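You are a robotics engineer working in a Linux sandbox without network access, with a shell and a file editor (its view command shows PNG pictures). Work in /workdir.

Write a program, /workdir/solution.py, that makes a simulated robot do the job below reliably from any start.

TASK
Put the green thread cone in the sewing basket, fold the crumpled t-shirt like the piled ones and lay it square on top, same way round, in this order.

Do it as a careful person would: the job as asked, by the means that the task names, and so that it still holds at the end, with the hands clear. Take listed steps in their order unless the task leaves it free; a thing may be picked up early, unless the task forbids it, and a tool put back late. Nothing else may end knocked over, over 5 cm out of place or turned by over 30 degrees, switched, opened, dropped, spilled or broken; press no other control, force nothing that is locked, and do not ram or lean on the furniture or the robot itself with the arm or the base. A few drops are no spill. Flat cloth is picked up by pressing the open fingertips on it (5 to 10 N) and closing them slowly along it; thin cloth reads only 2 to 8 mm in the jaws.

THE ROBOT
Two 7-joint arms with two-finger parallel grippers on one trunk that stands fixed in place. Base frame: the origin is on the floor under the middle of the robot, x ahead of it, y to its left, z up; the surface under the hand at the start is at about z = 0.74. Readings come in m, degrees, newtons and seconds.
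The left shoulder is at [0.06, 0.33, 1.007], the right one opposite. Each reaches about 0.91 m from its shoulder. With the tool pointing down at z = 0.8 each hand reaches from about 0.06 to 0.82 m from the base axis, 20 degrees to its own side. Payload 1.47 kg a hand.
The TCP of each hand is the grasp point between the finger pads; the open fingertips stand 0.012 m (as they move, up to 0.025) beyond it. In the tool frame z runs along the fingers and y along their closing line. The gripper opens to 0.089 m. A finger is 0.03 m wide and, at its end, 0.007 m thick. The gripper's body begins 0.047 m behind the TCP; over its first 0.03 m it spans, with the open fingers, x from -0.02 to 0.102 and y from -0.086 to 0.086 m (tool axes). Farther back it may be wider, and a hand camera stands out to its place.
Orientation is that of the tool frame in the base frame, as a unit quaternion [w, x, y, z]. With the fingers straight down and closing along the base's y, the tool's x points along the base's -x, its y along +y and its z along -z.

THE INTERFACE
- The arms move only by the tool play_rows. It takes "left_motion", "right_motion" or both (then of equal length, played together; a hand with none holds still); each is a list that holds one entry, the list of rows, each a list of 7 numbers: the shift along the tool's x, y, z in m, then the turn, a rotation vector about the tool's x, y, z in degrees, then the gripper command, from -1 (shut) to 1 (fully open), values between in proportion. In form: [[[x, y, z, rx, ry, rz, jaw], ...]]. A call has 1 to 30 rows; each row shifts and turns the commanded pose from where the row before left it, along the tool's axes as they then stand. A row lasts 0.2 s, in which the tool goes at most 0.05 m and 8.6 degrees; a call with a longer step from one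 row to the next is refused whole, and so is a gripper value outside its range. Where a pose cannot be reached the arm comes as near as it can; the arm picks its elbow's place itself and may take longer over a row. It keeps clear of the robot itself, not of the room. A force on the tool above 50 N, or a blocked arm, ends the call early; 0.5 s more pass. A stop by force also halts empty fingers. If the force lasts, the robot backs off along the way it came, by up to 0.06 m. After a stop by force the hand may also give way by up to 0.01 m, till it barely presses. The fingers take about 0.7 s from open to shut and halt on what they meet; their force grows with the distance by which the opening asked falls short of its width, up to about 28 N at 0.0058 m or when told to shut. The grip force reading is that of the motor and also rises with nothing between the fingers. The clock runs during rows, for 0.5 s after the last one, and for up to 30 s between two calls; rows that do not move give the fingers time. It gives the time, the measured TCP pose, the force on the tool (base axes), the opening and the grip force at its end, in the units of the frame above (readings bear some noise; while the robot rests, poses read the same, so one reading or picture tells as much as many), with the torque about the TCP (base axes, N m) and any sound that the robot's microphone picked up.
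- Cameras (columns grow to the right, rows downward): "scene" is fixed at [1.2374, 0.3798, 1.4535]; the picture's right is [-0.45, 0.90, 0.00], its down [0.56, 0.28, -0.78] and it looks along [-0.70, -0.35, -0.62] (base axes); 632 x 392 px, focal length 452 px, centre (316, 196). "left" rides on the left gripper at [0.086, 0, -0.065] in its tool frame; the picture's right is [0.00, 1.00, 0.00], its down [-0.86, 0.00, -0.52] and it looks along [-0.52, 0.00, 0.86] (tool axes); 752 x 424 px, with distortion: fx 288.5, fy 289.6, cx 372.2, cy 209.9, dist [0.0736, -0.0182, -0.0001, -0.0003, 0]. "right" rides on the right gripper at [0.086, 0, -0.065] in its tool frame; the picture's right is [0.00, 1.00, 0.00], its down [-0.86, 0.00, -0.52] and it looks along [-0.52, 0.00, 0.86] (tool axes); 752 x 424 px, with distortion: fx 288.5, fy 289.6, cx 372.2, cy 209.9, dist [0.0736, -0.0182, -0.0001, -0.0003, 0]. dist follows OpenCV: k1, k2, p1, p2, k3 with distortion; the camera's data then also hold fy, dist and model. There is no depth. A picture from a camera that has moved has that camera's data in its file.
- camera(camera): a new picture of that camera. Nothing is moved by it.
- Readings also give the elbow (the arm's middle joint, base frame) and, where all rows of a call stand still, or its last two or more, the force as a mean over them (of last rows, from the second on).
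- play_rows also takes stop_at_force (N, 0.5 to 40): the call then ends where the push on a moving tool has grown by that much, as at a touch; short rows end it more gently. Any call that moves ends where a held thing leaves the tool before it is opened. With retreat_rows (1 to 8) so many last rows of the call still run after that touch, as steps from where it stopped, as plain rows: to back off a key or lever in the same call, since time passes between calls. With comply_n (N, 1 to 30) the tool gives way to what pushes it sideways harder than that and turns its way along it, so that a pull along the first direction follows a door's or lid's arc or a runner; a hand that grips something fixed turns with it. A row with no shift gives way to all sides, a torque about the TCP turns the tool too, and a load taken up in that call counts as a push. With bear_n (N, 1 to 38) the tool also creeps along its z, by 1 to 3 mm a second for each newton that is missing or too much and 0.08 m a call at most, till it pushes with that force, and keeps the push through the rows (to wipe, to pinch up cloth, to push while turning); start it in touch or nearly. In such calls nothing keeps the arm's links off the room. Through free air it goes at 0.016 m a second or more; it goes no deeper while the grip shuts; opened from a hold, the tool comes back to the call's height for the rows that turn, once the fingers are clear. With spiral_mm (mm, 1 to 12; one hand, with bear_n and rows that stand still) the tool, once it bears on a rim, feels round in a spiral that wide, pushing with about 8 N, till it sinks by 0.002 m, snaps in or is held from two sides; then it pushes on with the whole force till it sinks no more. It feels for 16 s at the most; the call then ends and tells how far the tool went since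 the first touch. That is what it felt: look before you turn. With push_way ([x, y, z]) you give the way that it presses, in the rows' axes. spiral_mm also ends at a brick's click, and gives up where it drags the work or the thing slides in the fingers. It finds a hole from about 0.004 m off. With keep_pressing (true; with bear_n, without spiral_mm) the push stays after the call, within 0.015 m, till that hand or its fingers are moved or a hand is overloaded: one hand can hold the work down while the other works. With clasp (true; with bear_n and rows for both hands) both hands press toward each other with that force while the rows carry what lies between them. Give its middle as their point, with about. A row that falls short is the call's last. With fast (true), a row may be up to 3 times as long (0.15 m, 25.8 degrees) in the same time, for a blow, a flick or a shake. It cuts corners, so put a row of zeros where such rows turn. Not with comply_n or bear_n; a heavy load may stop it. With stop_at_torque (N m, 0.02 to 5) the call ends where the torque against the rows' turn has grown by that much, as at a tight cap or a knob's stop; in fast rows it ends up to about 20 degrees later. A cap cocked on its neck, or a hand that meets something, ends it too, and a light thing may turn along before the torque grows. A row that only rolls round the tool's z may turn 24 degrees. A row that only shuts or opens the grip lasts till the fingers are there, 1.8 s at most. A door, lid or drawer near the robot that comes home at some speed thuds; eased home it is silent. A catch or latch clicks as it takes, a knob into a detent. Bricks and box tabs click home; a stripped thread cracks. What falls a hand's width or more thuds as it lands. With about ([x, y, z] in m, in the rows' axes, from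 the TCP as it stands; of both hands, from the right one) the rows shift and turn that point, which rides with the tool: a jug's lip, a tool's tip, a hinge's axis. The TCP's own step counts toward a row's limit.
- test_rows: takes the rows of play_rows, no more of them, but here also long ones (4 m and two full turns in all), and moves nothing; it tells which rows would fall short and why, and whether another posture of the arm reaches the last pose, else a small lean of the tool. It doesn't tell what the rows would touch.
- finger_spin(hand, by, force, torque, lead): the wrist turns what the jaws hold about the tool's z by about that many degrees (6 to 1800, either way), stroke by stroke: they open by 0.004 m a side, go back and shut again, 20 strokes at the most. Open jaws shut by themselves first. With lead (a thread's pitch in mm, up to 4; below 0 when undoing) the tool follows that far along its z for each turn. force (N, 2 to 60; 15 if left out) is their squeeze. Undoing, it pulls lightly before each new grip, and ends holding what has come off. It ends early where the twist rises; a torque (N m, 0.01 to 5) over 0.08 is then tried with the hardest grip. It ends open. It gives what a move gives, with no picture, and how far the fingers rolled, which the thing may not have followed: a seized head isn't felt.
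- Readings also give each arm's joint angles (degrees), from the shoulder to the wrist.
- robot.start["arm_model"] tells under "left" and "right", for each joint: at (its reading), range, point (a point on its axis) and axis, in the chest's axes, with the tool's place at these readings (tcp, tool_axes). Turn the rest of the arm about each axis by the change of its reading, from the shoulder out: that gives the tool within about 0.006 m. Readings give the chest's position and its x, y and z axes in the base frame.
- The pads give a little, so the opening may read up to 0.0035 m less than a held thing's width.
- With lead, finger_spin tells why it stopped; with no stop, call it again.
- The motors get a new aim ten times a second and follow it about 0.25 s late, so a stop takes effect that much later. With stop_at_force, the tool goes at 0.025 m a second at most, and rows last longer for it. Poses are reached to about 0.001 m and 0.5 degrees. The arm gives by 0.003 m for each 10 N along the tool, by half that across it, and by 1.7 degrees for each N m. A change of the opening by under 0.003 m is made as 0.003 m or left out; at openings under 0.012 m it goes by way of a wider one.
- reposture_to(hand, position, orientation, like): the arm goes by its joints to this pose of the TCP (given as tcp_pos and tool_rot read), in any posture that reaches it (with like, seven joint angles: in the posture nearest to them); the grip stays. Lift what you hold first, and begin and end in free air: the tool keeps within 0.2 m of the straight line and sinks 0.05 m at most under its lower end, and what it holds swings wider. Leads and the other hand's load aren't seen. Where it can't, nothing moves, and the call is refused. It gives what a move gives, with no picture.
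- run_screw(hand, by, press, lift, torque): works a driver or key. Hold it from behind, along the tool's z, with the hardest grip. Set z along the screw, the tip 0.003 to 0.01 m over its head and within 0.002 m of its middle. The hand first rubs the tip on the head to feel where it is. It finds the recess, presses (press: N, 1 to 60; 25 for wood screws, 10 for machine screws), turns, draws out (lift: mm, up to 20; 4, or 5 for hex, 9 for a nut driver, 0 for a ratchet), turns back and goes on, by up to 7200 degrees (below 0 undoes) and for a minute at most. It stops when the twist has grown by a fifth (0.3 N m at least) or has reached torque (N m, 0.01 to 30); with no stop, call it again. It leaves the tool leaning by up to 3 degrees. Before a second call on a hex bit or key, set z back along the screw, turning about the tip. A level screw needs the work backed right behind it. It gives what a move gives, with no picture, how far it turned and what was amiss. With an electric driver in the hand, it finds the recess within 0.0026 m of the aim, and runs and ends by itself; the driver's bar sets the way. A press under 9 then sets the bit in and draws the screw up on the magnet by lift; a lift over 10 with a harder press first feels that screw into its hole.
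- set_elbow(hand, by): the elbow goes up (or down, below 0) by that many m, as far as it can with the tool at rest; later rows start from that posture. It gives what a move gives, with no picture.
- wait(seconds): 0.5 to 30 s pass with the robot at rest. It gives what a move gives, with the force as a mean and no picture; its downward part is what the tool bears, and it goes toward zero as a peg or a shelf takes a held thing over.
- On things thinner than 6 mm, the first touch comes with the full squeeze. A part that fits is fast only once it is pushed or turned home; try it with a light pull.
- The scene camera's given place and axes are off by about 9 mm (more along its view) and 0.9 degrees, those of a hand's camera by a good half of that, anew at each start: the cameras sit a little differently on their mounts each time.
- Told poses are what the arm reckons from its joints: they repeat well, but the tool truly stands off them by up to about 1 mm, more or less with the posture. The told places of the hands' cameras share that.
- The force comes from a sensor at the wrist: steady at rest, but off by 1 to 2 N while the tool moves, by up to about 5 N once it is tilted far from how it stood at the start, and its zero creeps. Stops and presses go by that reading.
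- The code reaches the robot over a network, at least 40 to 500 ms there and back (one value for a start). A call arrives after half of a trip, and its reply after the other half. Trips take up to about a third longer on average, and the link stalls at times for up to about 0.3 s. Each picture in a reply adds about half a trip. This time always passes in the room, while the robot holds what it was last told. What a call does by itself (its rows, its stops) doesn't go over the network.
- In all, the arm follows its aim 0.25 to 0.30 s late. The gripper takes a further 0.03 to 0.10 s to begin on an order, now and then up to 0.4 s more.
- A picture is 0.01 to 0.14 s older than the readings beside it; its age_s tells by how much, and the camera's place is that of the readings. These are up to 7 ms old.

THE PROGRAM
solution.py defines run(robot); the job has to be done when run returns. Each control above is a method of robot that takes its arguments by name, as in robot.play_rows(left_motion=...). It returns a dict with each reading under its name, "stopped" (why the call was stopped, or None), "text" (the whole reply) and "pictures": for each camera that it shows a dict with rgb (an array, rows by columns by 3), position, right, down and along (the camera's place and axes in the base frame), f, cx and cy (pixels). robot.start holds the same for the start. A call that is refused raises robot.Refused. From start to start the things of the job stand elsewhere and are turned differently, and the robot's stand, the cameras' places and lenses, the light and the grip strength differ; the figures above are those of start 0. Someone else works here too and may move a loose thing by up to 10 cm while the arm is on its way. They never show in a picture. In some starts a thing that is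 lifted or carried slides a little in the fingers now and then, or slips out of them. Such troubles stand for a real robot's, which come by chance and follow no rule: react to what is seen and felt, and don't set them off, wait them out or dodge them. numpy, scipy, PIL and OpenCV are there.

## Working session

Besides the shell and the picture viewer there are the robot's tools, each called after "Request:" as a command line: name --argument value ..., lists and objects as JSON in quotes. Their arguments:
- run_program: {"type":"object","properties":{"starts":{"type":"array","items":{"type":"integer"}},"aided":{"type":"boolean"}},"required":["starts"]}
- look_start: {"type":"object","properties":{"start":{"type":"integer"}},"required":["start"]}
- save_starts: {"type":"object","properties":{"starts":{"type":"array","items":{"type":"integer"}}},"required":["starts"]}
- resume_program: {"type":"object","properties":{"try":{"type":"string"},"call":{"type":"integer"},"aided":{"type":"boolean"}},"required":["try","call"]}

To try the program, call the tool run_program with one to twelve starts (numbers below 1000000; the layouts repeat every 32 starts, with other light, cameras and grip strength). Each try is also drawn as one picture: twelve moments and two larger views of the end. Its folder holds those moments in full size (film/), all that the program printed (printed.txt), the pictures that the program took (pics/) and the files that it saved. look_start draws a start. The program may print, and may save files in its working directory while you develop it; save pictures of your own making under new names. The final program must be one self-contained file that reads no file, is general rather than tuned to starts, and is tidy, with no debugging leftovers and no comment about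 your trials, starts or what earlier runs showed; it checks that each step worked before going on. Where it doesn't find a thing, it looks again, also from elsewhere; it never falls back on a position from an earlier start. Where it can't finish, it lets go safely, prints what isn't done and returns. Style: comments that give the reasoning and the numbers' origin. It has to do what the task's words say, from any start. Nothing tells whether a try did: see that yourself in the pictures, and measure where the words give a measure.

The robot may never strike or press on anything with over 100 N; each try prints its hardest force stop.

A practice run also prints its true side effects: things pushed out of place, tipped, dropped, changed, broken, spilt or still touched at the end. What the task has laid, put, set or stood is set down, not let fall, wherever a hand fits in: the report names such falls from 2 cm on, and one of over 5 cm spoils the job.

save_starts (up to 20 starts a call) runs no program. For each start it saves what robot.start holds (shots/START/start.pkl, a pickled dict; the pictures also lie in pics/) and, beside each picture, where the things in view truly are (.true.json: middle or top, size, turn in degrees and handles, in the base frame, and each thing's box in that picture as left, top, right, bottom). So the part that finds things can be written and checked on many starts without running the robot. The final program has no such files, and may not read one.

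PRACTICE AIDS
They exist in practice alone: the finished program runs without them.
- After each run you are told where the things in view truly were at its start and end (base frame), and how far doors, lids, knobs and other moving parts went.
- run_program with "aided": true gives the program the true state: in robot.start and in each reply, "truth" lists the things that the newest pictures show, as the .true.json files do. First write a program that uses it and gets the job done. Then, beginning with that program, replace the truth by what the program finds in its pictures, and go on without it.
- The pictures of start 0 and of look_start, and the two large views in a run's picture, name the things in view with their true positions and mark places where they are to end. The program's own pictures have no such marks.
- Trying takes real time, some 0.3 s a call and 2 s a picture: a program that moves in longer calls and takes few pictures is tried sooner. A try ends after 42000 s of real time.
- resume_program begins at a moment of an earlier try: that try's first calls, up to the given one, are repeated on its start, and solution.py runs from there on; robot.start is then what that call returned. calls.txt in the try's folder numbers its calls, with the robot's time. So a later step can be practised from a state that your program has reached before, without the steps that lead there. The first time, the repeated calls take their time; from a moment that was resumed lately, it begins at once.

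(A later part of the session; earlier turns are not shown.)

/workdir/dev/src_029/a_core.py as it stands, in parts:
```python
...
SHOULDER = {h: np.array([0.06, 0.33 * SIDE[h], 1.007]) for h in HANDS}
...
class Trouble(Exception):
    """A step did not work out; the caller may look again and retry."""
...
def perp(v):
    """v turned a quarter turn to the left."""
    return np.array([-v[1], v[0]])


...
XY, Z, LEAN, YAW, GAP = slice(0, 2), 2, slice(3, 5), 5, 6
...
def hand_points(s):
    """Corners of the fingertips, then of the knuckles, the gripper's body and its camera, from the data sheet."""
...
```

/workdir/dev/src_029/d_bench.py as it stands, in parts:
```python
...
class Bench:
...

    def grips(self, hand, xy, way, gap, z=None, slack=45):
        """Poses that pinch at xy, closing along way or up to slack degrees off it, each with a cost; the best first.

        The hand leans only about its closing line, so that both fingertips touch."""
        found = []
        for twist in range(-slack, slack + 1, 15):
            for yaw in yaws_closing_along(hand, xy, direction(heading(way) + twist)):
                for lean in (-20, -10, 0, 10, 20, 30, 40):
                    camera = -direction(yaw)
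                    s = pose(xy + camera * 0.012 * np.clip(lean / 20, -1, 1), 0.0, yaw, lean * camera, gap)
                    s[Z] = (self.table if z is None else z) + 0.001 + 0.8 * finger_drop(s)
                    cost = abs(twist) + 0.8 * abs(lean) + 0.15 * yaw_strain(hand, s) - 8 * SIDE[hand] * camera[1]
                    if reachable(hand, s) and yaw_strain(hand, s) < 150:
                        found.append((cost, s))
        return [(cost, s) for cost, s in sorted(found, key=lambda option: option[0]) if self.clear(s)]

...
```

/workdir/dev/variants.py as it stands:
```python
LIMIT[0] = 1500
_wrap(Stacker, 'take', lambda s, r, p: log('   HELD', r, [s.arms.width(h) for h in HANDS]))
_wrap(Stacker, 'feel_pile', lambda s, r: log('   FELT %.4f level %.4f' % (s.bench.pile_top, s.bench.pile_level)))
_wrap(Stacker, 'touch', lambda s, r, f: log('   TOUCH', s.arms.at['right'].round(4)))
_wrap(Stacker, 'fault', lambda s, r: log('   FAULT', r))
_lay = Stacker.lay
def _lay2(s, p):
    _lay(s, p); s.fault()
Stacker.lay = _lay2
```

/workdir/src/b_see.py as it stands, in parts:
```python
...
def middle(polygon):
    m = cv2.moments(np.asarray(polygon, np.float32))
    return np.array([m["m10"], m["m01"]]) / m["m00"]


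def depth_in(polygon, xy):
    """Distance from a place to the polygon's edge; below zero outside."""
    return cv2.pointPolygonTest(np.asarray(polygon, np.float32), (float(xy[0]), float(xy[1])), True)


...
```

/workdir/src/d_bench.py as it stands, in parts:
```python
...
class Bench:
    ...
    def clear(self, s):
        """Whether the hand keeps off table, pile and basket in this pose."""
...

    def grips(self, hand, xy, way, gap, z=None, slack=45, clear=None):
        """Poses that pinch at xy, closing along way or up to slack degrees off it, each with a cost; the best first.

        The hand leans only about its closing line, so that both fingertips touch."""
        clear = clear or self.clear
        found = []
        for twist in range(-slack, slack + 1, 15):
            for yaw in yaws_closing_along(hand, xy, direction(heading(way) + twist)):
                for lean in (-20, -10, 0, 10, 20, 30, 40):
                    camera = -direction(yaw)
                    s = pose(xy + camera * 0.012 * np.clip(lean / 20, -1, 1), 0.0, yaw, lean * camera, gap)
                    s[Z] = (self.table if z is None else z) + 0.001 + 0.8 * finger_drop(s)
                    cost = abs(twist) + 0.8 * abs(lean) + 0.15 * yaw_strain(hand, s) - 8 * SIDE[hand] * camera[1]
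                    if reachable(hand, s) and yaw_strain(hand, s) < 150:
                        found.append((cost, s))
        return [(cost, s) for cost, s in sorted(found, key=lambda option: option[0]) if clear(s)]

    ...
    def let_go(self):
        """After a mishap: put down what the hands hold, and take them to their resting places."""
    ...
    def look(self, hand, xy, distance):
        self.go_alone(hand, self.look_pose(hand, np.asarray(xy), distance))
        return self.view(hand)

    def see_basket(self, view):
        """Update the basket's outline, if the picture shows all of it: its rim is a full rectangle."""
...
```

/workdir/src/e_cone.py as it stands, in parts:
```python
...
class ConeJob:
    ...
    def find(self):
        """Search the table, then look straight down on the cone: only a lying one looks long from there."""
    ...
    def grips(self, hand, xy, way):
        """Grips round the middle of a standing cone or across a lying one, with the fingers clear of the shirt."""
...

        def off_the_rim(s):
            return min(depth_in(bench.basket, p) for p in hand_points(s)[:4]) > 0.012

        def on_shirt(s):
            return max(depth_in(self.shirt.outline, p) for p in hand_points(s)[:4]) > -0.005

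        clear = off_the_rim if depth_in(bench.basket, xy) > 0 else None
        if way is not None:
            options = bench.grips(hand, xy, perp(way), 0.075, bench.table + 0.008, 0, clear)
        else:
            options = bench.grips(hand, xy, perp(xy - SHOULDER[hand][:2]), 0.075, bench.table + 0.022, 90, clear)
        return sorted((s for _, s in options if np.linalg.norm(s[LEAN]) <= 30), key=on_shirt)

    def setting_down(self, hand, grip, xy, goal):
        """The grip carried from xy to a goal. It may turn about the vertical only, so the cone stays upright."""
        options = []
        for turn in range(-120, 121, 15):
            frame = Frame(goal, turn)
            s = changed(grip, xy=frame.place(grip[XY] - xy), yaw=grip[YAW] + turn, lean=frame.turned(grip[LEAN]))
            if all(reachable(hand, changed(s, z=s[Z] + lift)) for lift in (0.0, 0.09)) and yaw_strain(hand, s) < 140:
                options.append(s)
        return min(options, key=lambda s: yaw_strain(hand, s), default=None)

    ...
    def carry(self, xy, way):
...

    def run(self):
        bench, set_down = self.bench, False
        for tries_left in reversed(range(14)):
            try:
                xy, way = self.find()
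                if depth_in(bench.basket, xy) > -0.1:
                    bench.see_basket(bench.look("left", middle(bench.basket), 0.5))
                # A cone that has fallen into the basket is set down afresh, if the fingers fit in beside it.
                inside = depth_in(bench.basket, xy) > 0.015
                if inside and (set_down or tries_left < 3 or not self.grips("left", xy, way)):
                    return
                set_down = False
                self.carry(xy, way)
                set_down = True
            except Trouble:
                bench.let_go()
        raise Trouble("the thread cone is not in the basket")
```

```bash
cd /workdir; for n in 206 252 299 266 256 233 223 216 271 245 77 250; do echo "== $n"; grep -E "DROP|FOUND|CARRIED|TROUBLE" runs/035_start$n/log.txt | cut -c1-170; done; sed -n '/DROP/,$p' runs/035_start266/log.txt | cut -c1-200 | head -60
```

```text
== 206
   FOUND [ 0.57  -0.288] None depth -0.508
   DROP 0 [  0.681   0.285   0.859   0.      0.    175.885   0.   ]
   TROUBLE forced drop _carry2 run run
   FOUND [0.709 0.286] [-0.999352    0.03599417] depth 0.051
== 252
   FOUND [ 0.335 -0.308] None depth -0.593
   DROP 0 [  0.573   0.335   0.855   0.      0.    180.529   0.   ]
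   TROUBLE forced drop _carry2 run run
   FOUND [0.545 0.342] None depth 0.065
   TROUBLE stopped in row 4 (left hand): the held thing left the tool; the commanded pose is now the measured one move carry _carry2
   FOUND [0.561 0.345] None depth 0.067
   CARRIED
   FOUND [0.562 0.357] None depth 0.063
== 299
   FOUND [ 0.264 -0.045] None depth -0.454
   DROP 3 [ 2.59000e-01 -3.70000e-02  8.03000e-01  2.28790e+01 -4.21960e+01
   TROUBLE forced drop _carry2 run run
   FOUND [ 0.241 -0.006] [-0.50890293  0.86082391] depth -0.428
   CARRIED
   FOUND [0.473 0.482] [0.96024754 0.2791499 ] depth 0.067
== 266
   FOUND [ 0.295 -0.198] None depth -0.628
   DROP 0 [  0.595   0.43    0.853   0.      0.    190.584   0.   ]
   TROUBLE forced drop _carry2 run run
   FOUND [0.596 0.441] None depth 0.069
   CARRIED
   FOUND [0.585 0.452] None depth 0.063
== 256
   FOUND [ 0.522 -0.333] None depth -0.574
   DROP 0 [  0.621   0.301   0.859   0.      0.    177.058   0.   ]
   TROUBLE forced drop _carry2 run run
   FOUND [ 0.485 -0.364] [0.58880448 0.8082755 ] depth -0.613
   CARRIED
   FOUND [ 0.407 -0.002] [-0.99983552  0.0181366 ] depth -0.300
   TROUBLE stopped in row 12 (left hand): the held thing left the tool; the commanded pose is now the measured one move carry _carry2
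   FOUND [0.552 0.166] [0.9132404  0.40742112] depth -0.093
   CARRIED
   FOUND [0.617 0.313] [-0.99545608  0.09522184] depth 0.068
== 233
   FOUND [ 0.278 -0.182] None depth -0.504
   DROP 0 [  0.461   0.376   0.853   0.      0.    186.485   0.   ]
   TROUBLE forced drop _carry2 run run
   FOUND [0.463 0.377] None depth 0.055
   CARRIED
   FOUND [0.455 0.391] None depth 0.070
== 223
   FOUND [ 0.427 -0.015] None depth -0.507
   DROP 3 [ 4.20000e-01 -8.00000e-03  8.03000e-01  3.49710e+01 -3.28790e+01
   TROUBLE forced drop _carry2 run run
   FOUND [0.396 0.014] [-0.74685374  0.66498834] depth -0.492
   CARRIED
   FOUND [0.602 0.537] [0.94161257 0.33669834] depth 0.070
== 216
   FOUND [ 0.506 -0.308] None depth -0.513
   DROP 0 [  0.627   0.266   0.859   0.      0.    173.56    0.   ]
   TROUBLE forced drop _carry2 run run
   FOUND [0.656 0.275] [9.99999995e-01 1.01910726e-04] depth 0.052
   TROUBLE the fingers met something on their way down carry _carry2 run
   FOUND [0.659 0.279] [-0.9999973   0.00232347] depth 0.048
   TROUBLE the fingers met something on their way down carry _carry2 run
   FOUND [0.663 0.282] [0.99999927 0.00120504] depth 0.051
   TROUBLE the fingers met something on their way down carry _carry2 run
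   FOUND [0.665 0.284] [0.99919217 0.04018708] depth 0.050
   CARRIED
   FOUND [0.627 0.297] [0.99999912 0.00132838] depth 0.064
== 271
   FOUND [ 0.372 -0.229] None depth -0.518
   DROP 3 [  0.367  -0.22    0.803  23.425 -41.896 119.211   0.   ]
   TROUBLE forced drop _carry2 run run
   FOUND [ 0.35 -0.19] [-0.47450248  0.88025417] depth -0.483
   CARRIED
   FOUND [0.375 0.362] [0.97006808 0.2428331 ] depth 0.067
== 245
   FOUND [ 0.568 -0.358] None depth -0.580
   DROP 0 [  0.598   0.279   0.853  18.527  20.994 228.572   0.   ]
   TROUBLE forced drop _carry2 run run
   FOUND [0.551 0.277] [0.8070288  0.59051208] depth 0.049
   CARRIED
   FOUND [0.583 0.294] [-0.99421172  0.10743866] depth 0.069
== 77
   FOUND [ 0.348 -0.145] None depth -0.441
   DROP 0 [  0.548   0.359   0.853   0.      0.    183.399   0.   ]
   TROUBLE forced drop _carry2 run run
   FOUND [0.553 0.379] None depth 0.066
   TROUBLE the thread cone has moved carry _carry2 run
   FOUND [0.497 0.367] None depth 0.050
   CARRIED
   FOUND [0.539 0.375] None depth 0.066
== 250
   FOUND [0.508 0.056] None depth -0.448
   DROP 2 [  0.653   0.219   0.853   0.      0.    169.365   0.   ]
   TROUBLE forced drop _carry2 run run
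   FOUND [0.55  0.247] [0.74979554 0.66166959] depth -0.255
   CARRIED
   FOUND [0.626 0.571] [0.8985174 0.4389379] depth 0.073
   DROP 0 [  0.595   0.43    0.853   0.      0.    190.584   0.   ]
54 play _carry2:2173 t=69.2 r=6 l[0.595 0.43  0.878] F[-0.2 -0.1 -0.6] w0.0420 j[-16  19   6 107  -3  53   2]
55 play _carry2:2174 t=71.5 r=2 l[0.595 0.43  0.878] F[ 0.2 -0.2  0. ] w0.0888 j[-16  19   6 107  -3  53   2] 
   !! heard: thud
   TROUBLE forced drop _carry2 run run
56 play withdraw:993 t=72.7 r=1 l[0.594 0.43  0.914] F[ 0.4  0.2 -0.2] w0.0888 j[-16  17   7 104  -2  59   1]
57 repo withdraw:997 t=74.5 r=1 l[0.42  0.429 1.066] F[ 0.5 -0.1 -0.1] w0.0888 j[-15 -21   0 121   0  79  10]
58 play withdraw:993 t=75.8 r=1 r[ 0.4   -0.361  1.065] F[-0.3  0.  -0.1] w0.0888 j[ -5 -27   0 126   0  80  20]
59 repo withdraw:997 t=76.8 r=1 r[ 0.42  -0.311  1.065] F[-0.1  0.   0.1] w0.0888 j[  3 -23   0 123   0  80  28]
61 play go_alone:839 t=79.6 r=2 l[0.42  0.429 1.065] F[ 0.2 -0.2  0.1] w0.0888 j[-15 -20   0 121   0  79  10] r[ 0.382 -0.063  1.307] F[-0.7  0.1 -0.2] w0.0888 j[ 14 -13  26  78  -6  97  38]
62 repo untwist:317 t=81.0 r=1 r[ 0.382 -0.064  1.307] F[-0.6  0.3 -0.4] w0.0888 j[ 38 -12   8  77 -12  97  43]
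63 came find:1193 right []
65 play go_alone:839 t=84.2 r=2 l[0.538 0.43  1.012] F[ 0.3 -0.1 -0.5] w0.0888 j[-10 -10  -3 126   4  47 -15] r[ 0.42  -0.311  1.065] F[-0.1 -0.1 -0.1] w0.0888 j[ 25 -25 -18 123  -7  80  35]
66 came find:1198 left []
   FOUND [0.596 0.441] None depth 0.069
68 play go_alone:839 t=86.4 r=1 l[0.526 0.445 1.152] F[ 0.3  0.  -0.6] w0.0888 j[-11 -12  -5 105   4  70 -16] r[ 0.42  -0.311  1.065] F[ 0.  -0.1 -0.2] w0.0888 j[ 25 -25 -18 123  -7  80  35]
69 came run:1293 left []
71 play go_alone:839 t=89.8 r=2 l[0.596 0.441 0.877] F[ 0.1 -0.2 -0.2] w0.0743 j[ -9  20  -3 106   1  54  -1] r[ 0.42  -0.311  1.065] F[-0.1  0.2 -0.2] w0.0888 j[ 25 -24 -18 123  -7  80  35]
72 came carry:1254 left []
73 play carry:1257 t=90.8 r=1 l[0.596 0.441 0.857] F[ 0.3 -0.2  0.1] w0.0743 j[ -9  22  -3 107   2  51  -1]
74 play carry:1258 t=94.3 r=2 l[0.595 0.441 0.788] F[0. 0. 0.] w0.0743 j[ -9  29  -3 110   2  42  -1]
75 play carry:1260 t=96.2 r=2 l[0.595 0.441 0.788] F[ 0.3 -0.1  0. ] w0.0428 j[ -9  29  -3 110   2  42  -1]
76 play carry:1264 t=97.6 r=2 l[0.585 0.446 0.878] F[ 0.2 -0.1 -0.6] w0.0428 j[-10  18  -3 108   2  53  -2]
77 came follow_basket:1278 left []
78 play carry:1270 t=99.2 r=1 l[0.586 0.446 0.818] F[ 0.3 -0.2 -0.4] w0.0428 j[-10  24  -3 112   2  45  -2]
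79 play carry:1271 t=101.5 r=2 l[0.586 0.447 0.788] F[ 0.3 -0.1  0.1] w0.0428 j[-10  27  -3 112   2  41  -2] 
   !! stopped in row 1 (left hand): the force on the tool changed by as much as was asked; the commanded pose now lies on the row's line, as far along as the tool got
80 play carry:1273 t=104.0 r=2 l[0.585 0.446 0.888] F[ 0.2  0.  -0.7] w0.0676 j[ -9  17  -4 108   1  54  -1]
   CARRIED
82 play go_alone:839 t=106.8 r=2 l[0.419 0.429 1.066] F[ 0.2 -0.1  0.1] w0.0864 j[-10 -21  -4 121  -1  79  11] r[ 0.383 -0.063  1.307] F[-0.3  0.  -0.4] w0.0888 j[ 36 -12   9  77 -11  97  42]
83 came find:1193 right []
85 play go_alone:839 t=109.8 r=2 l[0.527 0.443 1.012] F[ 0.4  0.2 -0.6] w0.0864 j[ -6 -12  -9 128   4  47 -17] r[ 0.42  -0.312  1.065] F[ 0.   0.  -0.1] w0.0888 j[ 24 -24 -17 123  -7  80  34]
86 came find:1198 left []
   FOUND [0.585 0.452] None depth 0.063
88 play go_alone:839 t=112.0 r=1 l[0.526 0.446 1.152] F[ 0.4  0.  -0.5] w0.0864 j[ -6 -13  -9 105   3  70 -15] r[ 0.42  -0.311  1.065] F[-0.3  0.  -0.1] w0.0888 j[ 24 -24 -16 123  -7  80  34]
89 came run:1293 left []
90 play withdraw:993 t=113.6 r=1 l[0.526 0.446 1.152] F[ 0.4  0.  -0.5] w0.0864 j[ -6 -13  -9 105   3  70 -15]
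91 repo withdraw:997 t=115.0 r=1 l[0.419 0.429 1.065] F[-0.3  0.  -0.2] w0.0864 j[-15 -21  -1 122   0  79  10]
92 play withdraw:993 t=116.3 r=1 r[ 0.42  -0.311  1.065] F[-0.2  0.   0. ] w0.0888 j[ 24 -24 -16 123  -7  80  34]
93 repo withdraw:997 t=117.6 r=1 r[ 0.42  -0.311  1.065] F[ 0.   0.2 -0.1] w0.0888 j[  3 -23   0 123   0  80  28]
```

```bash
cd /workdir; python3 - <<'E'
def sub(f,a,b,n=1):
    s=open(f).read(); assert s.count(a)==n,(f,a,s.count(a)); open(f,'w').write(s.replace(a,b))
d='src/d_bench.py'; e='src/e_cone.py'
sub(d,'slack=45, clear=None):','slack=45):')
sub(d,'        clear = clear or self.clear\n','')
sub(d,'key=lambda option: option[0]) if clear(s)]','key=lambda option: option[0]) if self.clear(s)]')
s=open(e).read(); i=s.index('        def off_the_rim(s):'); j=s.index('    def setting_down')
s=s[:i]+'''        def on_shirt(s):
            return max(depth_in(self.shirt.outline, p) for p in hand_points(s)[:4]) > -0.005

        along, height, slack = (xy - SHOULDER[hand][:2], 0.022, 90) if way is None else (way, 0.008, 30)
        # The narrower opening, 0.01 m over the cone's foot, is for when there is little room beside it.
        options = [s for gap in (0.075, 0.058)
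                   for _, s in bench.grips(hand, xy, perp(along), gap, bench.table + height, slack)]
        return sorted((s for s in options if np.linalg.norm(s[LEAN]) <= 30), key=on_shirt)

'''+s[j:]
i=s.index('    def run(self):')
s=s[:i]+'''    def run(self):
        bench = self.bench
        for _ in range(14):
            try:
                xy, way = self.find()
                if depth_in(bench.basket, xy) > -0.1:
                    bench.see_basket(bench.look("left", middle(bench.basket), 0.5))
                if depth_in(bench.basket, xy) > 0.015:
                    return
                self.carry(xy, way)
            except Trouble:
                bench.let_go()
        raise Trouble("the thread cone is not in the basket")
'''
open(e,'w').write(s)
E
cat src/e_cone.py | sed -n 1,75p
```

```text
# ------------------------------------------------------------------ the cone

class ConeJob:
    def __init__(self, bench):
        self.bench, self.arms = bench, bench.arms
        self.shirt = bench.look_at_cloth(height=0.02)

    def see(self, view):
        """Place of the cone in a picture, and its way if it looks long from there; or None."""
        bench = self.bench
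        # There are green things about the room too; only the table's stretch from pile to basket counts.
        low = (bench.edge - 0.03, bench.pile.outline[:, 1].min() - 0.1)
        high = (bench.edge + 0.7, bench.basket[:, 1].max() + 0.1)
        for blob in blobs(balanced(view.rgb), GREEN, 40):
            # Its foot mirrors the table, so the green is that of the upper part, about 0.05 m up.
            places = view.places(blob, bench.table + 0.05)
            centre, way, length, width = box_around(places)
            # That part is 0.035 m across and, from the side, 0.07 m long; the shirts' lettering is thinner.
            if 0.022 < width < 0.075 and length < 0.17 and (low < centre).all() and (centre < high).all():
                return places.mean(0), way if length > 1.35 * width else None
        return None

    def find(self):
        """Search the table, then look straight down on the cone: only a lying one looks long from there."""
        bench = self.bench
        for shift in ((-0.08, -0.1), (0.0, 0.3), (0.0, -0.4), (0.2, 0.0), (-0.2, 0.0)):
            place = bench.centre + shift
            found = self.see(bench.look(nearer_hand(place), place, 0.66))
            for _ in range(3):
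                if found is None:
                    break
                place = found[0]
                found = self.see(bench.look(nearer_hand(place), place, 0.36))
                if found and dist(found[0], place) < 0.025:
                    return found
        raise Trouble("the thread cone is not to be seen")

    def grips(self, hand, xy, way):
        """Grips round the middle of a standing cone or across a lying one, with the fingers clear of the shirt."""
        bench = self.bench

        def on_shirt(s):
            return max(depth_in(self.shirt.outline, p) for p in hand_points(s)[:4]) > -0.005

        along, height, slack = (xy - SHOULDER[hand][:2], 0.022, 90) if way is None else (way, 0.008, 30)
        # The narrower opening, 0.01 m over the cone's foot, is for when there is little room beside it.
        options = [s for gap in (0.075, 0.058)
                   for _, s in bench.grips(hand, xy, perp(along), gap, bench.table + height, slack)]
        return sorted((s for s in options if np.linalg.norm(s[LEAN]) <= 30), key=on_shirt)

    def setting_down(self, hand, grip, xy, goal):
        """The grip carried from xy to a goal. It may turn about the vertical only, so the cone stays upright."""
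        options = []
        for turn in range(-120, 121, 15):
            frame = Frame(goal, turn)
            s = changed(grip, xy=frame.place(grip[XY] - xy), yaw=grip[YAW] + turn, lean=frame.turned(grip[LEAN]))
            if all(reachable(hand, changed(s, z=s[Z] + lift)) for lift in (0.0, 0.09)) and yaw_strain(hand, s) < 140:
                options.append(s)
        return min(options, key=lambda s: yaw_strain(hand, s), default=None)

    def plan(self, xy, way):
        """Hand, grip and goal: the basket if one hand reaches both, else a free place that both hands reach."""
        bench = self.bench
        goals = [middle(bench.basket)]
        between = [np.array([x, y]) for x in np.arange(bench.edge + 0.06, 0.62, 0.02)
                   for y in np.arange(-0.2, 0.3, 0.02)]
        things = [outline for outline, _ in bench.obstacles()] + [self.shirt.outline]
        between = [p for p in between if max(depth_in(outline, p) for outline in things) < -0.055]
        goals += sorted(between, key=lambda p: max(dist(p, SHOULDER[h][:2]) for h in HANDS))[:5]
        for goal in goals:
            for hand in HANDS:
                for grip in self.grips(hand, xy, way)[:6]:
                    high = changed(grip, z=grip[Z] + 0.09)
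```

```bash
cd /workdir; ls; wc -l src/*.py; awk 'length>120' src/*.py; cat dev/build.sh
```

```text
dev
pics
runs
shots
solution.py
src
start0
   332 src/a_core.py
   208 src/b_see.py
   226 src/c_shirt.py
   396 src/d_bench.py
   132 src/e_cone.py
   233 src/f_spread.py
   134 src/g_fold.py
   394 src/h_stack.py
  2055 total
cd /workdir && cat src/[a-h]_*.py dev/aid.py dev/variants.py $1 > solution.py
```

```bash
cd /workdir; cat src/a_core.py src/b_see.py
```

```text
"""Put the thread cone in the basket, then spread, fold and pile the t-shirt."""
import itertools
from contextlib import suppress

import cv2
import numpy as np
from scipy.ndimage import gaussian_filter1d
from scipy.optimize import least_squares
from scipy.spatial import cKDTree
from scipy.spatial.transform import Rotation

HANDS = ("left", "right")
SIDE = {"left": 1.0, "right": -1.0}
OTHER = {"left": "right", "right": "left"}
SHOULDER = {h: np.array([0.06, 0.33 * SIDE[h], 1.007]) for h in HANDS}
OPEN = 0.089          # widest opening of the jaws
TIP = 0.025           # fingertips beyond the TCP at openings under about 0.05 m
# The arm, from robot.start["arm_model"]: the wrist centre lies 0.247 m behind
# the TCP and 0.076 m to the side of the tool's axis. Stretched out it is
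# 0.649 m from the shoulder, folded up 0.14 m; a margin is kept at both ends.
WRIST_BACK, WRIST_SIDE, SPAN_MIN, SPAN_MAX = 0.247, 0.076, 0.21, 0.625
UPPER_ARM, FOREARM = 0.298, 0.351


class Trouble(Exception):
    """A step did not work out; the caller may look again and retry."""


# ------------------------------------------------------------------ geometry

def unit(v):
    v = np.asarray(v, float)
    return v / max(np.linalg.norm(v), 1e-9)


def perp(v):
    """v turned a quarter turn to the left."""
    return np.array([-v[1], v[0]])


def heading(v):
    return np.degrees(np.arctan2(v[1], v[0]))


def direction(degrees):
    return np.array([np.cos(np.radians(degrees)), np.sin(np.radians(degrees))])


def dist(a, b):
    return float(np.linalg.norm(np.subtract(a, b)))


def wrap(degrees):
    return (degrees + 180.0) % 360.0 - 180.0


# A pose is seven numbers: the point between the fingertips (x, y, z), the lean
# of the fingers from straight down toward +x and +y and the yaw (degrees), and
# the opening. At yaw 180 the jaws close along y and the camera is on the far
# side; that is also the middle of the last joint's range.
XY, Z, LEAN, YAW, GAP = slice(0, 2), 2, slice(3, 5), 5, 6


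def pose(xy, z, yaw, lean=(0.0, 0.0), gap=0.0):
    return np.array([xy[0], xy[1], z, lean[0], lean[1], yaw, gap], float)


def changed(s, xy=None, z=None, yaw=None, lean=None, gap=None):
    s = s.copy()
    for part, value in ((XY, xy), (Z, z), (YAW, yaw), (LEAN, lean), (GAP, gap)):
        if value is not None:
            s[part] = value
    return s


def tilt(lean):
    return cv2.Rodrigues(np.radians([lean[1], -lean[0], 0.0]))[0]


def axes(s):
    """The tool's axes as columns."""
    c, n = direction(s[YAW])
    return tilt(s[LEAN]) @ np.array([[-c, -n, 0.0], [-n, c, 0.0], [0.0, 0.0, -1.0]])


def tcp(s):
    return s[:3] - TIP * axes(s)[:, 2]


def backed(s, by):
    """The pose drawn back along the fingers."""
    s = s.copy()
    s[:3] -= by * axes(s)[:, 2]
    return s


def azimuth(hand, s):
    """The way that the arm points, seen from above."""
    return heading((backed(s, WRIST_BACK)[:3] - SHOULDER[hand])[:2])


def span(hand, s):
    """Distance from the shoulder to the wrist centre."""
    along = axes(s)[:, 2]
    w = s[:3] - (TIP + WRIST_BACK) * along - SHOULDER[hand]
    ahead = w @ along
    return float(np.hypot(ahead, np.linalg.norm(w - ahead * along) - WRIST_SIDE))


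def reachable(hand, s):
    return SPAN_MIN <= span(hand, s) <= SPAN_MAX


def within_reach(hand, s):
    """The pose, its fingers leant away from (or toward) the shoulder as far as the reach asks, or as far as helps."""
    out = unit(s[XY] - SHOULDER[hand][:2])
    sign = 1.0 if span(hand, s) > SPAN_MAX else -1.0
    for extra in np.arange(0.0, 80.0, 2.0):
        t = changed(s, lean=s[LEAN] + sign * extra * out)
        if reachable(hand, t):
            break
    return t


def far_out(hand, xy, z):
    """Whether a hand would have to lean by more than 70 degrees to get to a place."""
    return span(hand, pose(xy, z, 180.0, 70 * unit(xy - SHOULDER[hand][:2]))) > SPAN_MAX - 0.005


def yaw_strain(hand, s):
    """Roughly the last joint's angle; it ends at 175 degrees either way."""
    return abs(s[YAW] - 180.0 - azimuth(hand, s))


def yaws_closing_along(hand, xy, way):
    """The yaws, nearest to the middle of the range first, at which the jaws close along way."""
    middle = 180.0 + heading(np.asarray(xy) - SHOULDER[hand][:2])
    first = middle + wrap(2 * (heading(way) - 90.0 - middle)) / 2
    second = first + (180.0 if first < middle else -180.0)
    return [yaw for yaw in (first, second) if abs(yaw - middle) < 155.0]


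def finger_drop(s):
    """How far the lowest corner of a finger (0.03 m wide, 0.007 m thick) is under the pose's point."""
    R = axes(s)
    return 0.015 * abs(R[2, 0]) + (s[GAP] / 2 + 0.007) * abs(R[2, 1])


def tip_retreat(gap):
    """The fingers swing on links 0.055 m long: fully open, their tips stand 0.013 m farther back than TIP says."""
    return 0.055 - np.sqrt(0.055 ** 2 - (gap / 2 - 0.009) ** 2)


def hand_points(s):
    """Corners of the fingertips, then of the knuckles, the gripper's body and its camera, from the data sheet."""
    outer, half = s[GAP] / 2 + 0.007, 0.05 + s[GAP] * 0.4
    corners = [(x, y, TIP) for x in (-0.012, 0.012) for y in (-outer, outer)]
    corners += [(x, y, -0.02) for x in (-0.015, 0.015) for y in (-outer - 0.014, outer + 0.014)]
    corners += [(x, y, -0.047) for x in (-0.02, 0.03) for y in (-half, 0.0, half)]
    corners += [(x, y, z) for x in (0.065, 0.102) for y in (-0.022, 0.022) for z in (-0.047, -0.085)]
    return tcp(s) + np.array(corners) @ axes(s).T


# The hand as a chain of balls in the tool's axes: x, y, z and radius.
HAND_BALLS = np.array([(0, 0, 0.01, 0.022), (0, 0, -0.03, 0.03), (0, 0.04, -0.07, 0.032), (0, -0.04, -0.07, 0.032),
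                       (0.085, 0, -0.068, 0.03), (0.06, 0, -0.12, 0.025), (0, 0, -0.12, 0.055),
                       (0, 0, -0.18, 0.055), (0, 0, -0.25, 0.06)])


def arm_balls(hand, s):
    """Middles and radii of balls that cover hand and forearm, with the elbow up."""
    R, point = axes(s), tcp(s)
    wrist = point - WRIST_BACK * R[:, 2]
    back = SHOULDER[hand] - wrist
    wrist = wrist + WRIST_SIDE * unit(back - (back @ R[:, 2]) * R[:, 2])
    out, length = unit(wrist - SHOULDER[hand]), np.clip(dist(wrist, SHOULDER[hand]), 0.1, 0.645)
    ahead = (UPPER_ARM ** 2 - FOREARM ** 2 + length ** 2) / (2 * length)
    rise = np.sqrt(max(UPPER_ARM ** 2 - ahead ** 2, 0.0))
    elbow = SHOULDER[hand] + ahead * out + rise * unit((0, 0, 1) - out[2] * out)
    middles = np.vstack([point + HAND_BALLS[:, :3] @ R.T, np.linspace(wrist, elbow, 6)])
    return middles, np.r_[HAND_BALLS[:, 3], [0.06] * 6]


def wrist_bend(hand, s):
    """How far the fingers bend down from the forearm. For its offsets, the wrist's joint is straight at about 20."""
    wrist, elbow = arm_balls(hand, s)[0][[-6, -1]]
    forearm, fingers = unit(wrist - elbow), axes(s)[:, 2]
    downward = np.sign(np.cross(forearm, fingers)[:2] @ direction(azimuth(hand, s) + 90))
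    return downward * np.degrees(np.arccos(np.clip(forearm @ fingers, -1, 1)))


def gap_between(a, b):
    """Free space between two sets of balls."""
    return float((np.linalg.norm(a[0][:, None] - b[0][None], axis=2) - a[1][:, None] - b[1][None]).min())


# -------------------------------------------------------------------- motion

class Arms:
    """Moves the hands through poses and keeps track of what was commanded."""

    def __init__(self, robot):
        self.robot = robot
        self.reading = robot.start
        self.at = {}
        for hand in HANDS:
            self.at[hand] = self.measured(hand, self.width(hand) if self.width(hand) > 0.012 else 0.0)

    @property
    def time(self):
        return self.reading["time"]

    def joint(self, hand, number):
        return self.reading[hand + "_joint angles"][number - 1]

    def width(self, hand):
        return self.reading[hand + "_gripper_width"]

    def force(self, hand):
        return np.array(self.reading[hand + "_force"], float)

    def holds(self, hand):
        """Empty jaws read 0.0000 m when shut, the thinnest hold of cloth 0.0015 m."""
        return self.at[hand][GAP] == 0.0 and self.width(hand) > 0.0006

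    def measured(self, hand, gap):
        w, x, y, z = self.reading[hand + "_tool_rot"]
        R = Rotation.from_quat([x, y, z, w]).as_matrix()
        along = R[:, 2]
        lean = unit(along[:2]) * np.degrees(np.arctan2(np.hypot(*along[:2]), -along[2]))
        tip = np.array(self.reading[hand + "_tcp_pos"]) + TIP * along
        s = pose(tip, tip[2], heading(-(tilt(lean).T @ R)[:2, 0]), lean, gap)
        # Of the yaws that differ by whole turns, the last joint tells the true one.
        near = 180.0 + azimuth(hand, s) + SIDE[hand] * self.joint(hand, 7)
        s[YAW] = near + wrap(s[YAW] - near)
        return s

    def order(self, control, **arguments):
        try:
            self.reading = control(**arguments)
        except self.robot.Refused as refusal:
            raise Trouble(str(refusal))

    def picture(self, camera):
        return self.robot.camera(camera=camera)["pictures"][camera]

    def steps(self, paths, step, turn):
        """Poses for each row; both hands pass their waypoints together."""
        rows = {h: [self.at[h]] for h in paths}
        for goals in zip(*paths.values()):
            moves = {h: goal - rows[h][-1] for h, goal in zip(paths, goals)}
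            count = 1
            for move in moves.values():
                angle = np.hypot(np.linalg.norm(move[LEAN]), move[YAW]) + 0.3 * np.linalg.norm(move[LEAN])
                length = np.linalg.norm(move[:3]) + TIP * np.radians(np.linalg.norm(move[LEAN]))
                count = max(count, int(np.ceil(max(length / step, angle / turn) - 1e-6)))
            for hand, move in moves.items():
                first = rows[hand][-1]
                rows[hand] += [first + move * k / count for k in range(1, count + 1)]
        return rows

    @staticmethod
    def encode(poses):
        rows = []
        for a, b in zip(poses, poses[1:]):
            R = axes(a)
            spin = np.degrees(Rotation.from_matrix(R.T @ axes(b)).as_rotvec())
            jaw = np.clip(2 * b[GAP] / OPEN - 1, -1, 1)
            rows.append([float(v) for v in (*(R.T @ (tcp(b) - tcp(a))), *spin, jaw)])
        return [rows]

    def apart(self, **paths):
        """The least free space between the arms on these paths."""
        rows = self.steps(paths, 0.04, 20.0)
        count = len(next(iter(rows.values())))
        left, right = (rows.get(h, [self.at[h]] * count)[1:] for h in HANDS)
        return min(gap_between(arm_balls("left", a), arm_balls("right", b)) for a, b in zip(left, right))

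    def feasible(self, **paths):
        """Whether the arms stay apart on these paths and the robot finds no fault with them."""
        if self.apart(**paths) < 0.005:
            return False
        rows = self.steps(paths, 0.12, 30.0)
        try:
            reply = self.robot.test_rows(**{h + "_motion": self.encode(r[:31]) for h, r in rows.items()})
        except self.robot.Refused:
            return False
        return "short" not in reply["text"]

    def move(self, step=0.045, turn=8.0, touch=None, **paths):
        """Play the paths. With touch (N) a contact ends the move, and True is returned."""
        rows = self.steps(paths, step, turn)
        count = len(next(iter(rows.values()))) - 1
        options = {"stop_at_force": touch} if touch else {}
        for first in range(0, count, 30):
            part = {h: r[first:first + 31] for h, r in rows.items()}
            self.order(self.robot.play_rows, **{h + "_motion": self.encode(r) for h, r in part.items()}, **options)
            stopped = self.reading["stopped"]
            short = "out of reach" in self.reading["text"]
            for hand, poses in part.items():
                gap = poses[-1][GAP]
                if stopped or short:
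                    gap = min(poses, key=lambda s: dist(tcp(s), self.reading[hand + "_tcp_pos"]))[GAP]
                self.at[hand] = self.measured(hand, gap) if stopped or short else poses[-1]
            if stopped and touch and "as much as was asked" in stopped:
                return True
            if stopped:
                raise Trouble(stopped)
            if short and any(dist(self.at[h][:3], p[-1][:3]) > 0.008 for h, p in part.items()):
                raise Trouble("an arm fell short of its goal")
        return False

    def untwist(self, hand):
        """With the upper arm upright, joints 1 and 3 drift against each other, and in time run into their ends."""
        s = self.at[hand]
        if abs(self.joint(hand, 3)) > 18:
            self.reset(hand, s)
        # Quite upright, the two joints share one axis and can't be told apart; 0.1 m nearer they can.
        nearer = changed(s, xy=s[XY] + 0.1 * unit(SHOULDER[hand][:2] - s[XY]))
        if abs(self.joint(hand, 3)) > 30 and reachable(hand, nearer) and self.apart(**{hand: [nearer]}) > 0.03:
            self.reset(hand, nearer)
            self.move(**{hand: [s]})

    def reset(self, hand, s):
        """Go to a pose by the joints, into the plain posture: elbow up, wrist untwisted."""
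        x, y, z, w = Rotation.from_matrix(axes(s)).as_quat()
        like = [-SIDE[hand] * azimuth(hand, s), -10.0, 0.0, 115.0, 0.0, 70.0,
                SIDE[hand] * (s[YAW] - 180.0 - azimuth(hand, s))]
        self.order(self.robot.reposture_to, hand=hand, position=[float(v) for v in tcp(s)],
                   orientation=[float(v) for v in (w, x, y, z)], like=[float(v) for v in like])
        gap = self.at[hand][GAP]
        self.at[hand] = self.measured(hand, gap) if self.reading["stopped"] else changed(s, gap=gap)


# -------------------------------------------------------------------- seeing

CELL = 0.002          # side of a cell in the maps of the table; about a pixel from 0.55 m up
ORIGIN = np.array([0.08, -1.05])
SHAPE = (560, 1050)   # cells along x and along y: everything that the arms can get near

# Hue (degrees), least saturation and least brightness (of 255). Whatever the
# light, the shirts have hue 31-53 and saturation over 140, the table saturation
# under 110. The cone's green is too dull for that: it holds for balanced pictures.
YELLOW, BLUE, RED, GREEN = (28, 56, 128, 45), (192, 225, 95, 50), (-15, 22, 125, 110), (105, 175, 45, 30)


def to_cell(xy):
    """OpenCV's (column, row) of a place in the maps."""
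    return ((np.asarray(xy) - ORIGIN) / CELL)[..., ::-1]


def to_place(cell):
    return np.asarray(cell, float)[..., ::-1] * CELL + ORIGIN


def filled(*polygons):
    mask = np.zeros(SHAPE, np.uint8)
    for polygon in polygons:
        cv2.fillPoly(mask, [np.round(to_cell(polygon) * 8).astype(np.int32)], 1, shift=3)
    return mask > 0


def morph(mask, operation, radius):
    size = 2 * int(round(radius / CELL)) + 1
    disc = cv2.getStructuringElement(cv2.MORPH_ELLIPSE, (size, size))
    return cv2.morphologyEx(mask.astype(np.uint8), operation, disc) > 0


def outlines(mask, least_area):
    """Outer outlines in the base frame, the largest first, each running anticlockwise seen from above."""
    found = cv2.findContours(mask.astype(np.uint8), cv2.RETR_EXTERNAL, cv2.CHAIN_APPROX_NONE)[0]
    found = [to_place(c[:, 0]) for c in found if cv2.contourArea(c) * CELL ** 2 >= least_area]
    found = [c if cv2.contourArea(c.astype(np.float32), True) > 0 else c[::-1] for c in found]
    return sorted(found, key=area, reverse=True)


def area(polygon):
    return cv2.contourArea(np.asarray(polygon, np.float32))


def middle(polygon):
    m = cv2.moments(np.asarray(polygon, np.float32))
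    return np.array([m["m10"], m["m01"]]) / m["m00"]


def depth_in(polygon, xy):
    """Distance from a place to the polygon's edge; below zero outside."""
    return cv2.pointPolygonTest(np.asarray(polygon, np.float32), (float(xy[0]), float(xy[1])), True)


def box_around(polygon):
    """Middle, way of the long side, length and width of the smallest box round a polygon."""
    centre, (a, b), angle = cv2.minAreaRect(np.asarray(polygon, np.float32) * 1000)
    way = direction(angle if a >= b else angle + 90)
    return np.array(centre) / 1000, way, max(a, b) / 1000, min(a, b) / 1000


def rectangle(centre, way, length, width):
    return np.array([centre + i * way * length / 2 + j * perp(way) * width / 2
                     for i, j in ((1, 1), (-1, 1), (-1, -1), (1, -1))])


def coloured(rgb, colour):
    low, high, saturation, brightness = colour
    hsv = cv2.cvtColor(rgb, cv2.COLOR_RGB2HSV_FULL)
    hue = (hsv[..., 0] * (360 / 256) - low) % 360
    return (hue <= high - low) & (hsv[..., 1] >= saturation) & (hsv[..., 2] >= brightness)


def balanced(rgb):
    """A picture without the colour cast of light and camera: the pale table comes out grey."""
    hsv = cv2.cvtColor(rgb, cv2.COLOR_RGB2HSV_FULL)
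    pale = rgb[(hsv[..., 1] < 110) & (hsv[..., 2] > 120)]
    table = np.median(pale, 0) if len(pale) else np.ones(3)
    return (rgb * (table.min() / table)).astype(np.uint8)


def blobs(rgb, colour, least):
    """The pixels of each patch of a colour, the largest patch first."""
    count, labels, stats, _ = cv2.connectedComponentsWithStats(coloured(rgb, colour).astype(np.uint8))
    found = [np.argwhere(labels == k)[:, ::-1].astype(float) for k in range(1, count) if stats[k, 4] >= least]
    return sorted(found, key=len, reverse=True)


class View:
    """A picture with its camera. fix is the camera's shift and turn on its mount, in its own axes."""

    def __init__(self, picture, fix=np.zeros(6)):
        self.picture = picture
        self.rgb = cv2.GaussianBlur(np.ascontiguousarray(picture["rgb"]), (0, 0), 0.7)
        self.K = np.array([[picture["f"], 0, picture["cx"]], [0, picture.get("fy", picture["f"]), picture["cy"]],
                           [0, 0, 1.0]])
        self.lens = np.array(picture.get("dist", np.zeros(5)), float)
        self.mount(fix)

    def mount(self, fix):
        told = np.array([self.picture[k] for k in ("right", "down", "along")], float).T
        self.position = np.array(self.picture["position"], float) + told @ fix[:3]
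        self.axes = told @ cv2.Rodrigues(np.array(fix[3:], float))[0]

    def pixels(self, points):
        local = (np.asarray(points, float) - self.position) @ self.axes
        ahead = local[..., 2]
        x, y = (local[..., i] / np.maximum(ahead, 1e-3) for i in (0, 1))
        r2 = x * x + y * y
        k1, k2, p1, p2, k3 = self.lens
        gain = 1 + r2 * (k1 + r2 * (k2 + r2 * k3))
        u = self.K[0, 0] * (x * gain + 2 * p1 * x * y + p2 * (r2 + 2 * x * x)) + self.K[0, 2]
        v = self.K[1, 1] * (y * gain + p1 * (r2 + 2 * y * y) + 2 * p2 * x * y) + self.K[1, 2]
        # Far outside the picture the lens formula folds back on itself.
        return np.where((r2 < 3.0)[..., None], np.stack([u, v], -1), -1000.0)

    def rays(self, pixels):
        flat = cv2.undistortPoints(np.asarray(pixels, float).reshape(-1, 1, 2), self.K, self.lens)[:, 0]
        return np.c_[flat, np.ones(len(flat))] @ self.axes.T

    def places(self, pixels, z):
        """Where the pixels' rays meet the level z."""
        rays = self.rays(pixels)
        return self.position[:2] + rays[:, :2] * ((z - self.position[2]) / np.minimum(rays[:, 2:], -1e-3))

    def map(self, z, window=np.s_[:SHAPE[0], :SHAPE[1]]):
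        """The picture laid on the level z, black where the camera doesn't see."""
        rows, columns = np.mgrid[window]
        points = np.stack([rows * CELL + ORIGIN[0], columns * CELL + ORIGIN[1], np.full(rows.shape, z)], -1)
        return cv2.remap(self.rgb, self.pixels(points).astype(np.float32), None, cv2.INTER_LINEAR)

    def shows(self, outline, z):
        """Whether an outline is whole: it runs neither along the picture's border nor along a black finger."""
        u, v = self.pixels(np.c_[outline, np.full(len(outline), z)]).T
        rows, columns = self.rgb.shape[:2]
        if u.min() < 5 or v.min() < 5 or u.max() > columns - 6 or v.max() > rows - 6:
            return False
        black = cv2.dilate((self.rgb.max(2) < 45).astype(np.uint8), np.ones((11, 11)))
        return (black[v.astype(int), u.astype(int)] * (v > 0.6 * rows)).sum() < 6

    def spot(self, colour, near, within):
        """The middle pixel of the largest patch of a colour within so many m of a point, or None."""
        aim = self.pixels(near)
        reach = within * self.K[0, 0] / dist(near, self.position)
        return next((b.mean(0) for b in blobs(self.rgb, colour, 8) if dist(b.mean(0), aim) < reach), None)


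def relief(views, xy, levels):
    """Maps of the heights and of the colours, free of parallax, within 0.17 m of a place.

    Laid on a cell's true level, views from different sides show the same grain and creases round it."""
    column, row = to_cell(xy).astype(int)
    window = np.s_[row - 85:row + 85, column - 85:column + 85]

    def blurred(image, cells=2.3):
        return cv2.GaussianBlur(image, (0, 0), cells)

    likeness, colours = [], []
    for z in levels:
        maps = [view.map(z, window) for view in views]
        grains = [grey - blurred(grey) for grey in (np.log(rgb.sum(2) + 30.0) for rgb in maps)]
        # 2e-5 is about the square of the camera's noise.
        strengths = [np.sqrt(blurred(grain ** 2) + 2e-5) for grain in grains]
        alike = sum(blurred(a * b) / (p * q) for (a, p), (b, q) in itertools.combinations(zip(grains, strengths), 2))
        likeness.append(blurred(alike, 1.2))
        colours.append(maps[len(maps) // 2])
    best = np.argmax(likeness, 0)
    heights, rgb = np.zeros(SHAPE), np.zeros((*SHAPE, 3), np.uint8)
    heights[window], rgb[window] = levels[best], np.take_along_axis(np.array(colours), best[None, ..., None], 0)[0]
    return heights, rgb


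def near_edge(rgb, xy):
    """The x of the table's near edge: going from a place toward the robot, where the pale, smooth top ends."""
    column, row = to_cell(xy).astype(int)
    band = np.ascontiguousarray(rgb[:row, column - 150:column + 150])
    hsv = cv2.cvtColor(band, cv2.COLOR_RGB2HSV_FULL)
    pale = (hsv[..., 1] < 110) & (hsv[..., 2] > 70)
    level = np.median(hsv[-60:, :, 2][pale[-60:]])
    top = pale & (hsv[..., 2] > 0.78 * level)
    for colour in (YELLOW, BLUE):
        top |= coloured(band, colour)
    off = np.nonzero(top.mean(1) < 0.45)[0]
    return ORIGIN[0] + CELL * (off[-1] if len(off) else 0)


def patches(rgb, colour, least_area):
    """Outlines of a colour in a map; specks are dropped, and seams and shadows closed."""
    mask = morph(coloured(rgb, colour), cv2.MORPH_CLOSE, 0.004)
    return outlines(morph(mask, cv2.MORPH_OPEN, 0.004), least_area)


def mark_on(rgb, outline, colour, least):
    """The middle of what is printed in a colour within an outline, if it has so many cells."""
    cells = np.argwhere(coloured(rgb, colour) & morph(filled(outline), cv2.MORPH_DILATE, 0.01))
    return to_place(np.median(cells, 0)[::-1]) if len(cells) >= least else None


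def words_on(rgb, outline):
    """The middle of the lettering. Its thin green strokes blur into the yellow: they are just the greenest cells."""
    cells = np.argwhere(morph(filled(outline), cv2.MORPH_ERODE, 0.014)
                        & (cv2.cvtColor(rgb, cv2.COLOR_RGB2HSV_FULL)[..., 1] > 110))
    red, green, _ = rgb[tuple(cells.T)].T + 1.0
    return to_place(np.median(cells[np.argsort(green / red)[-100:]], 0)[::-1])
```

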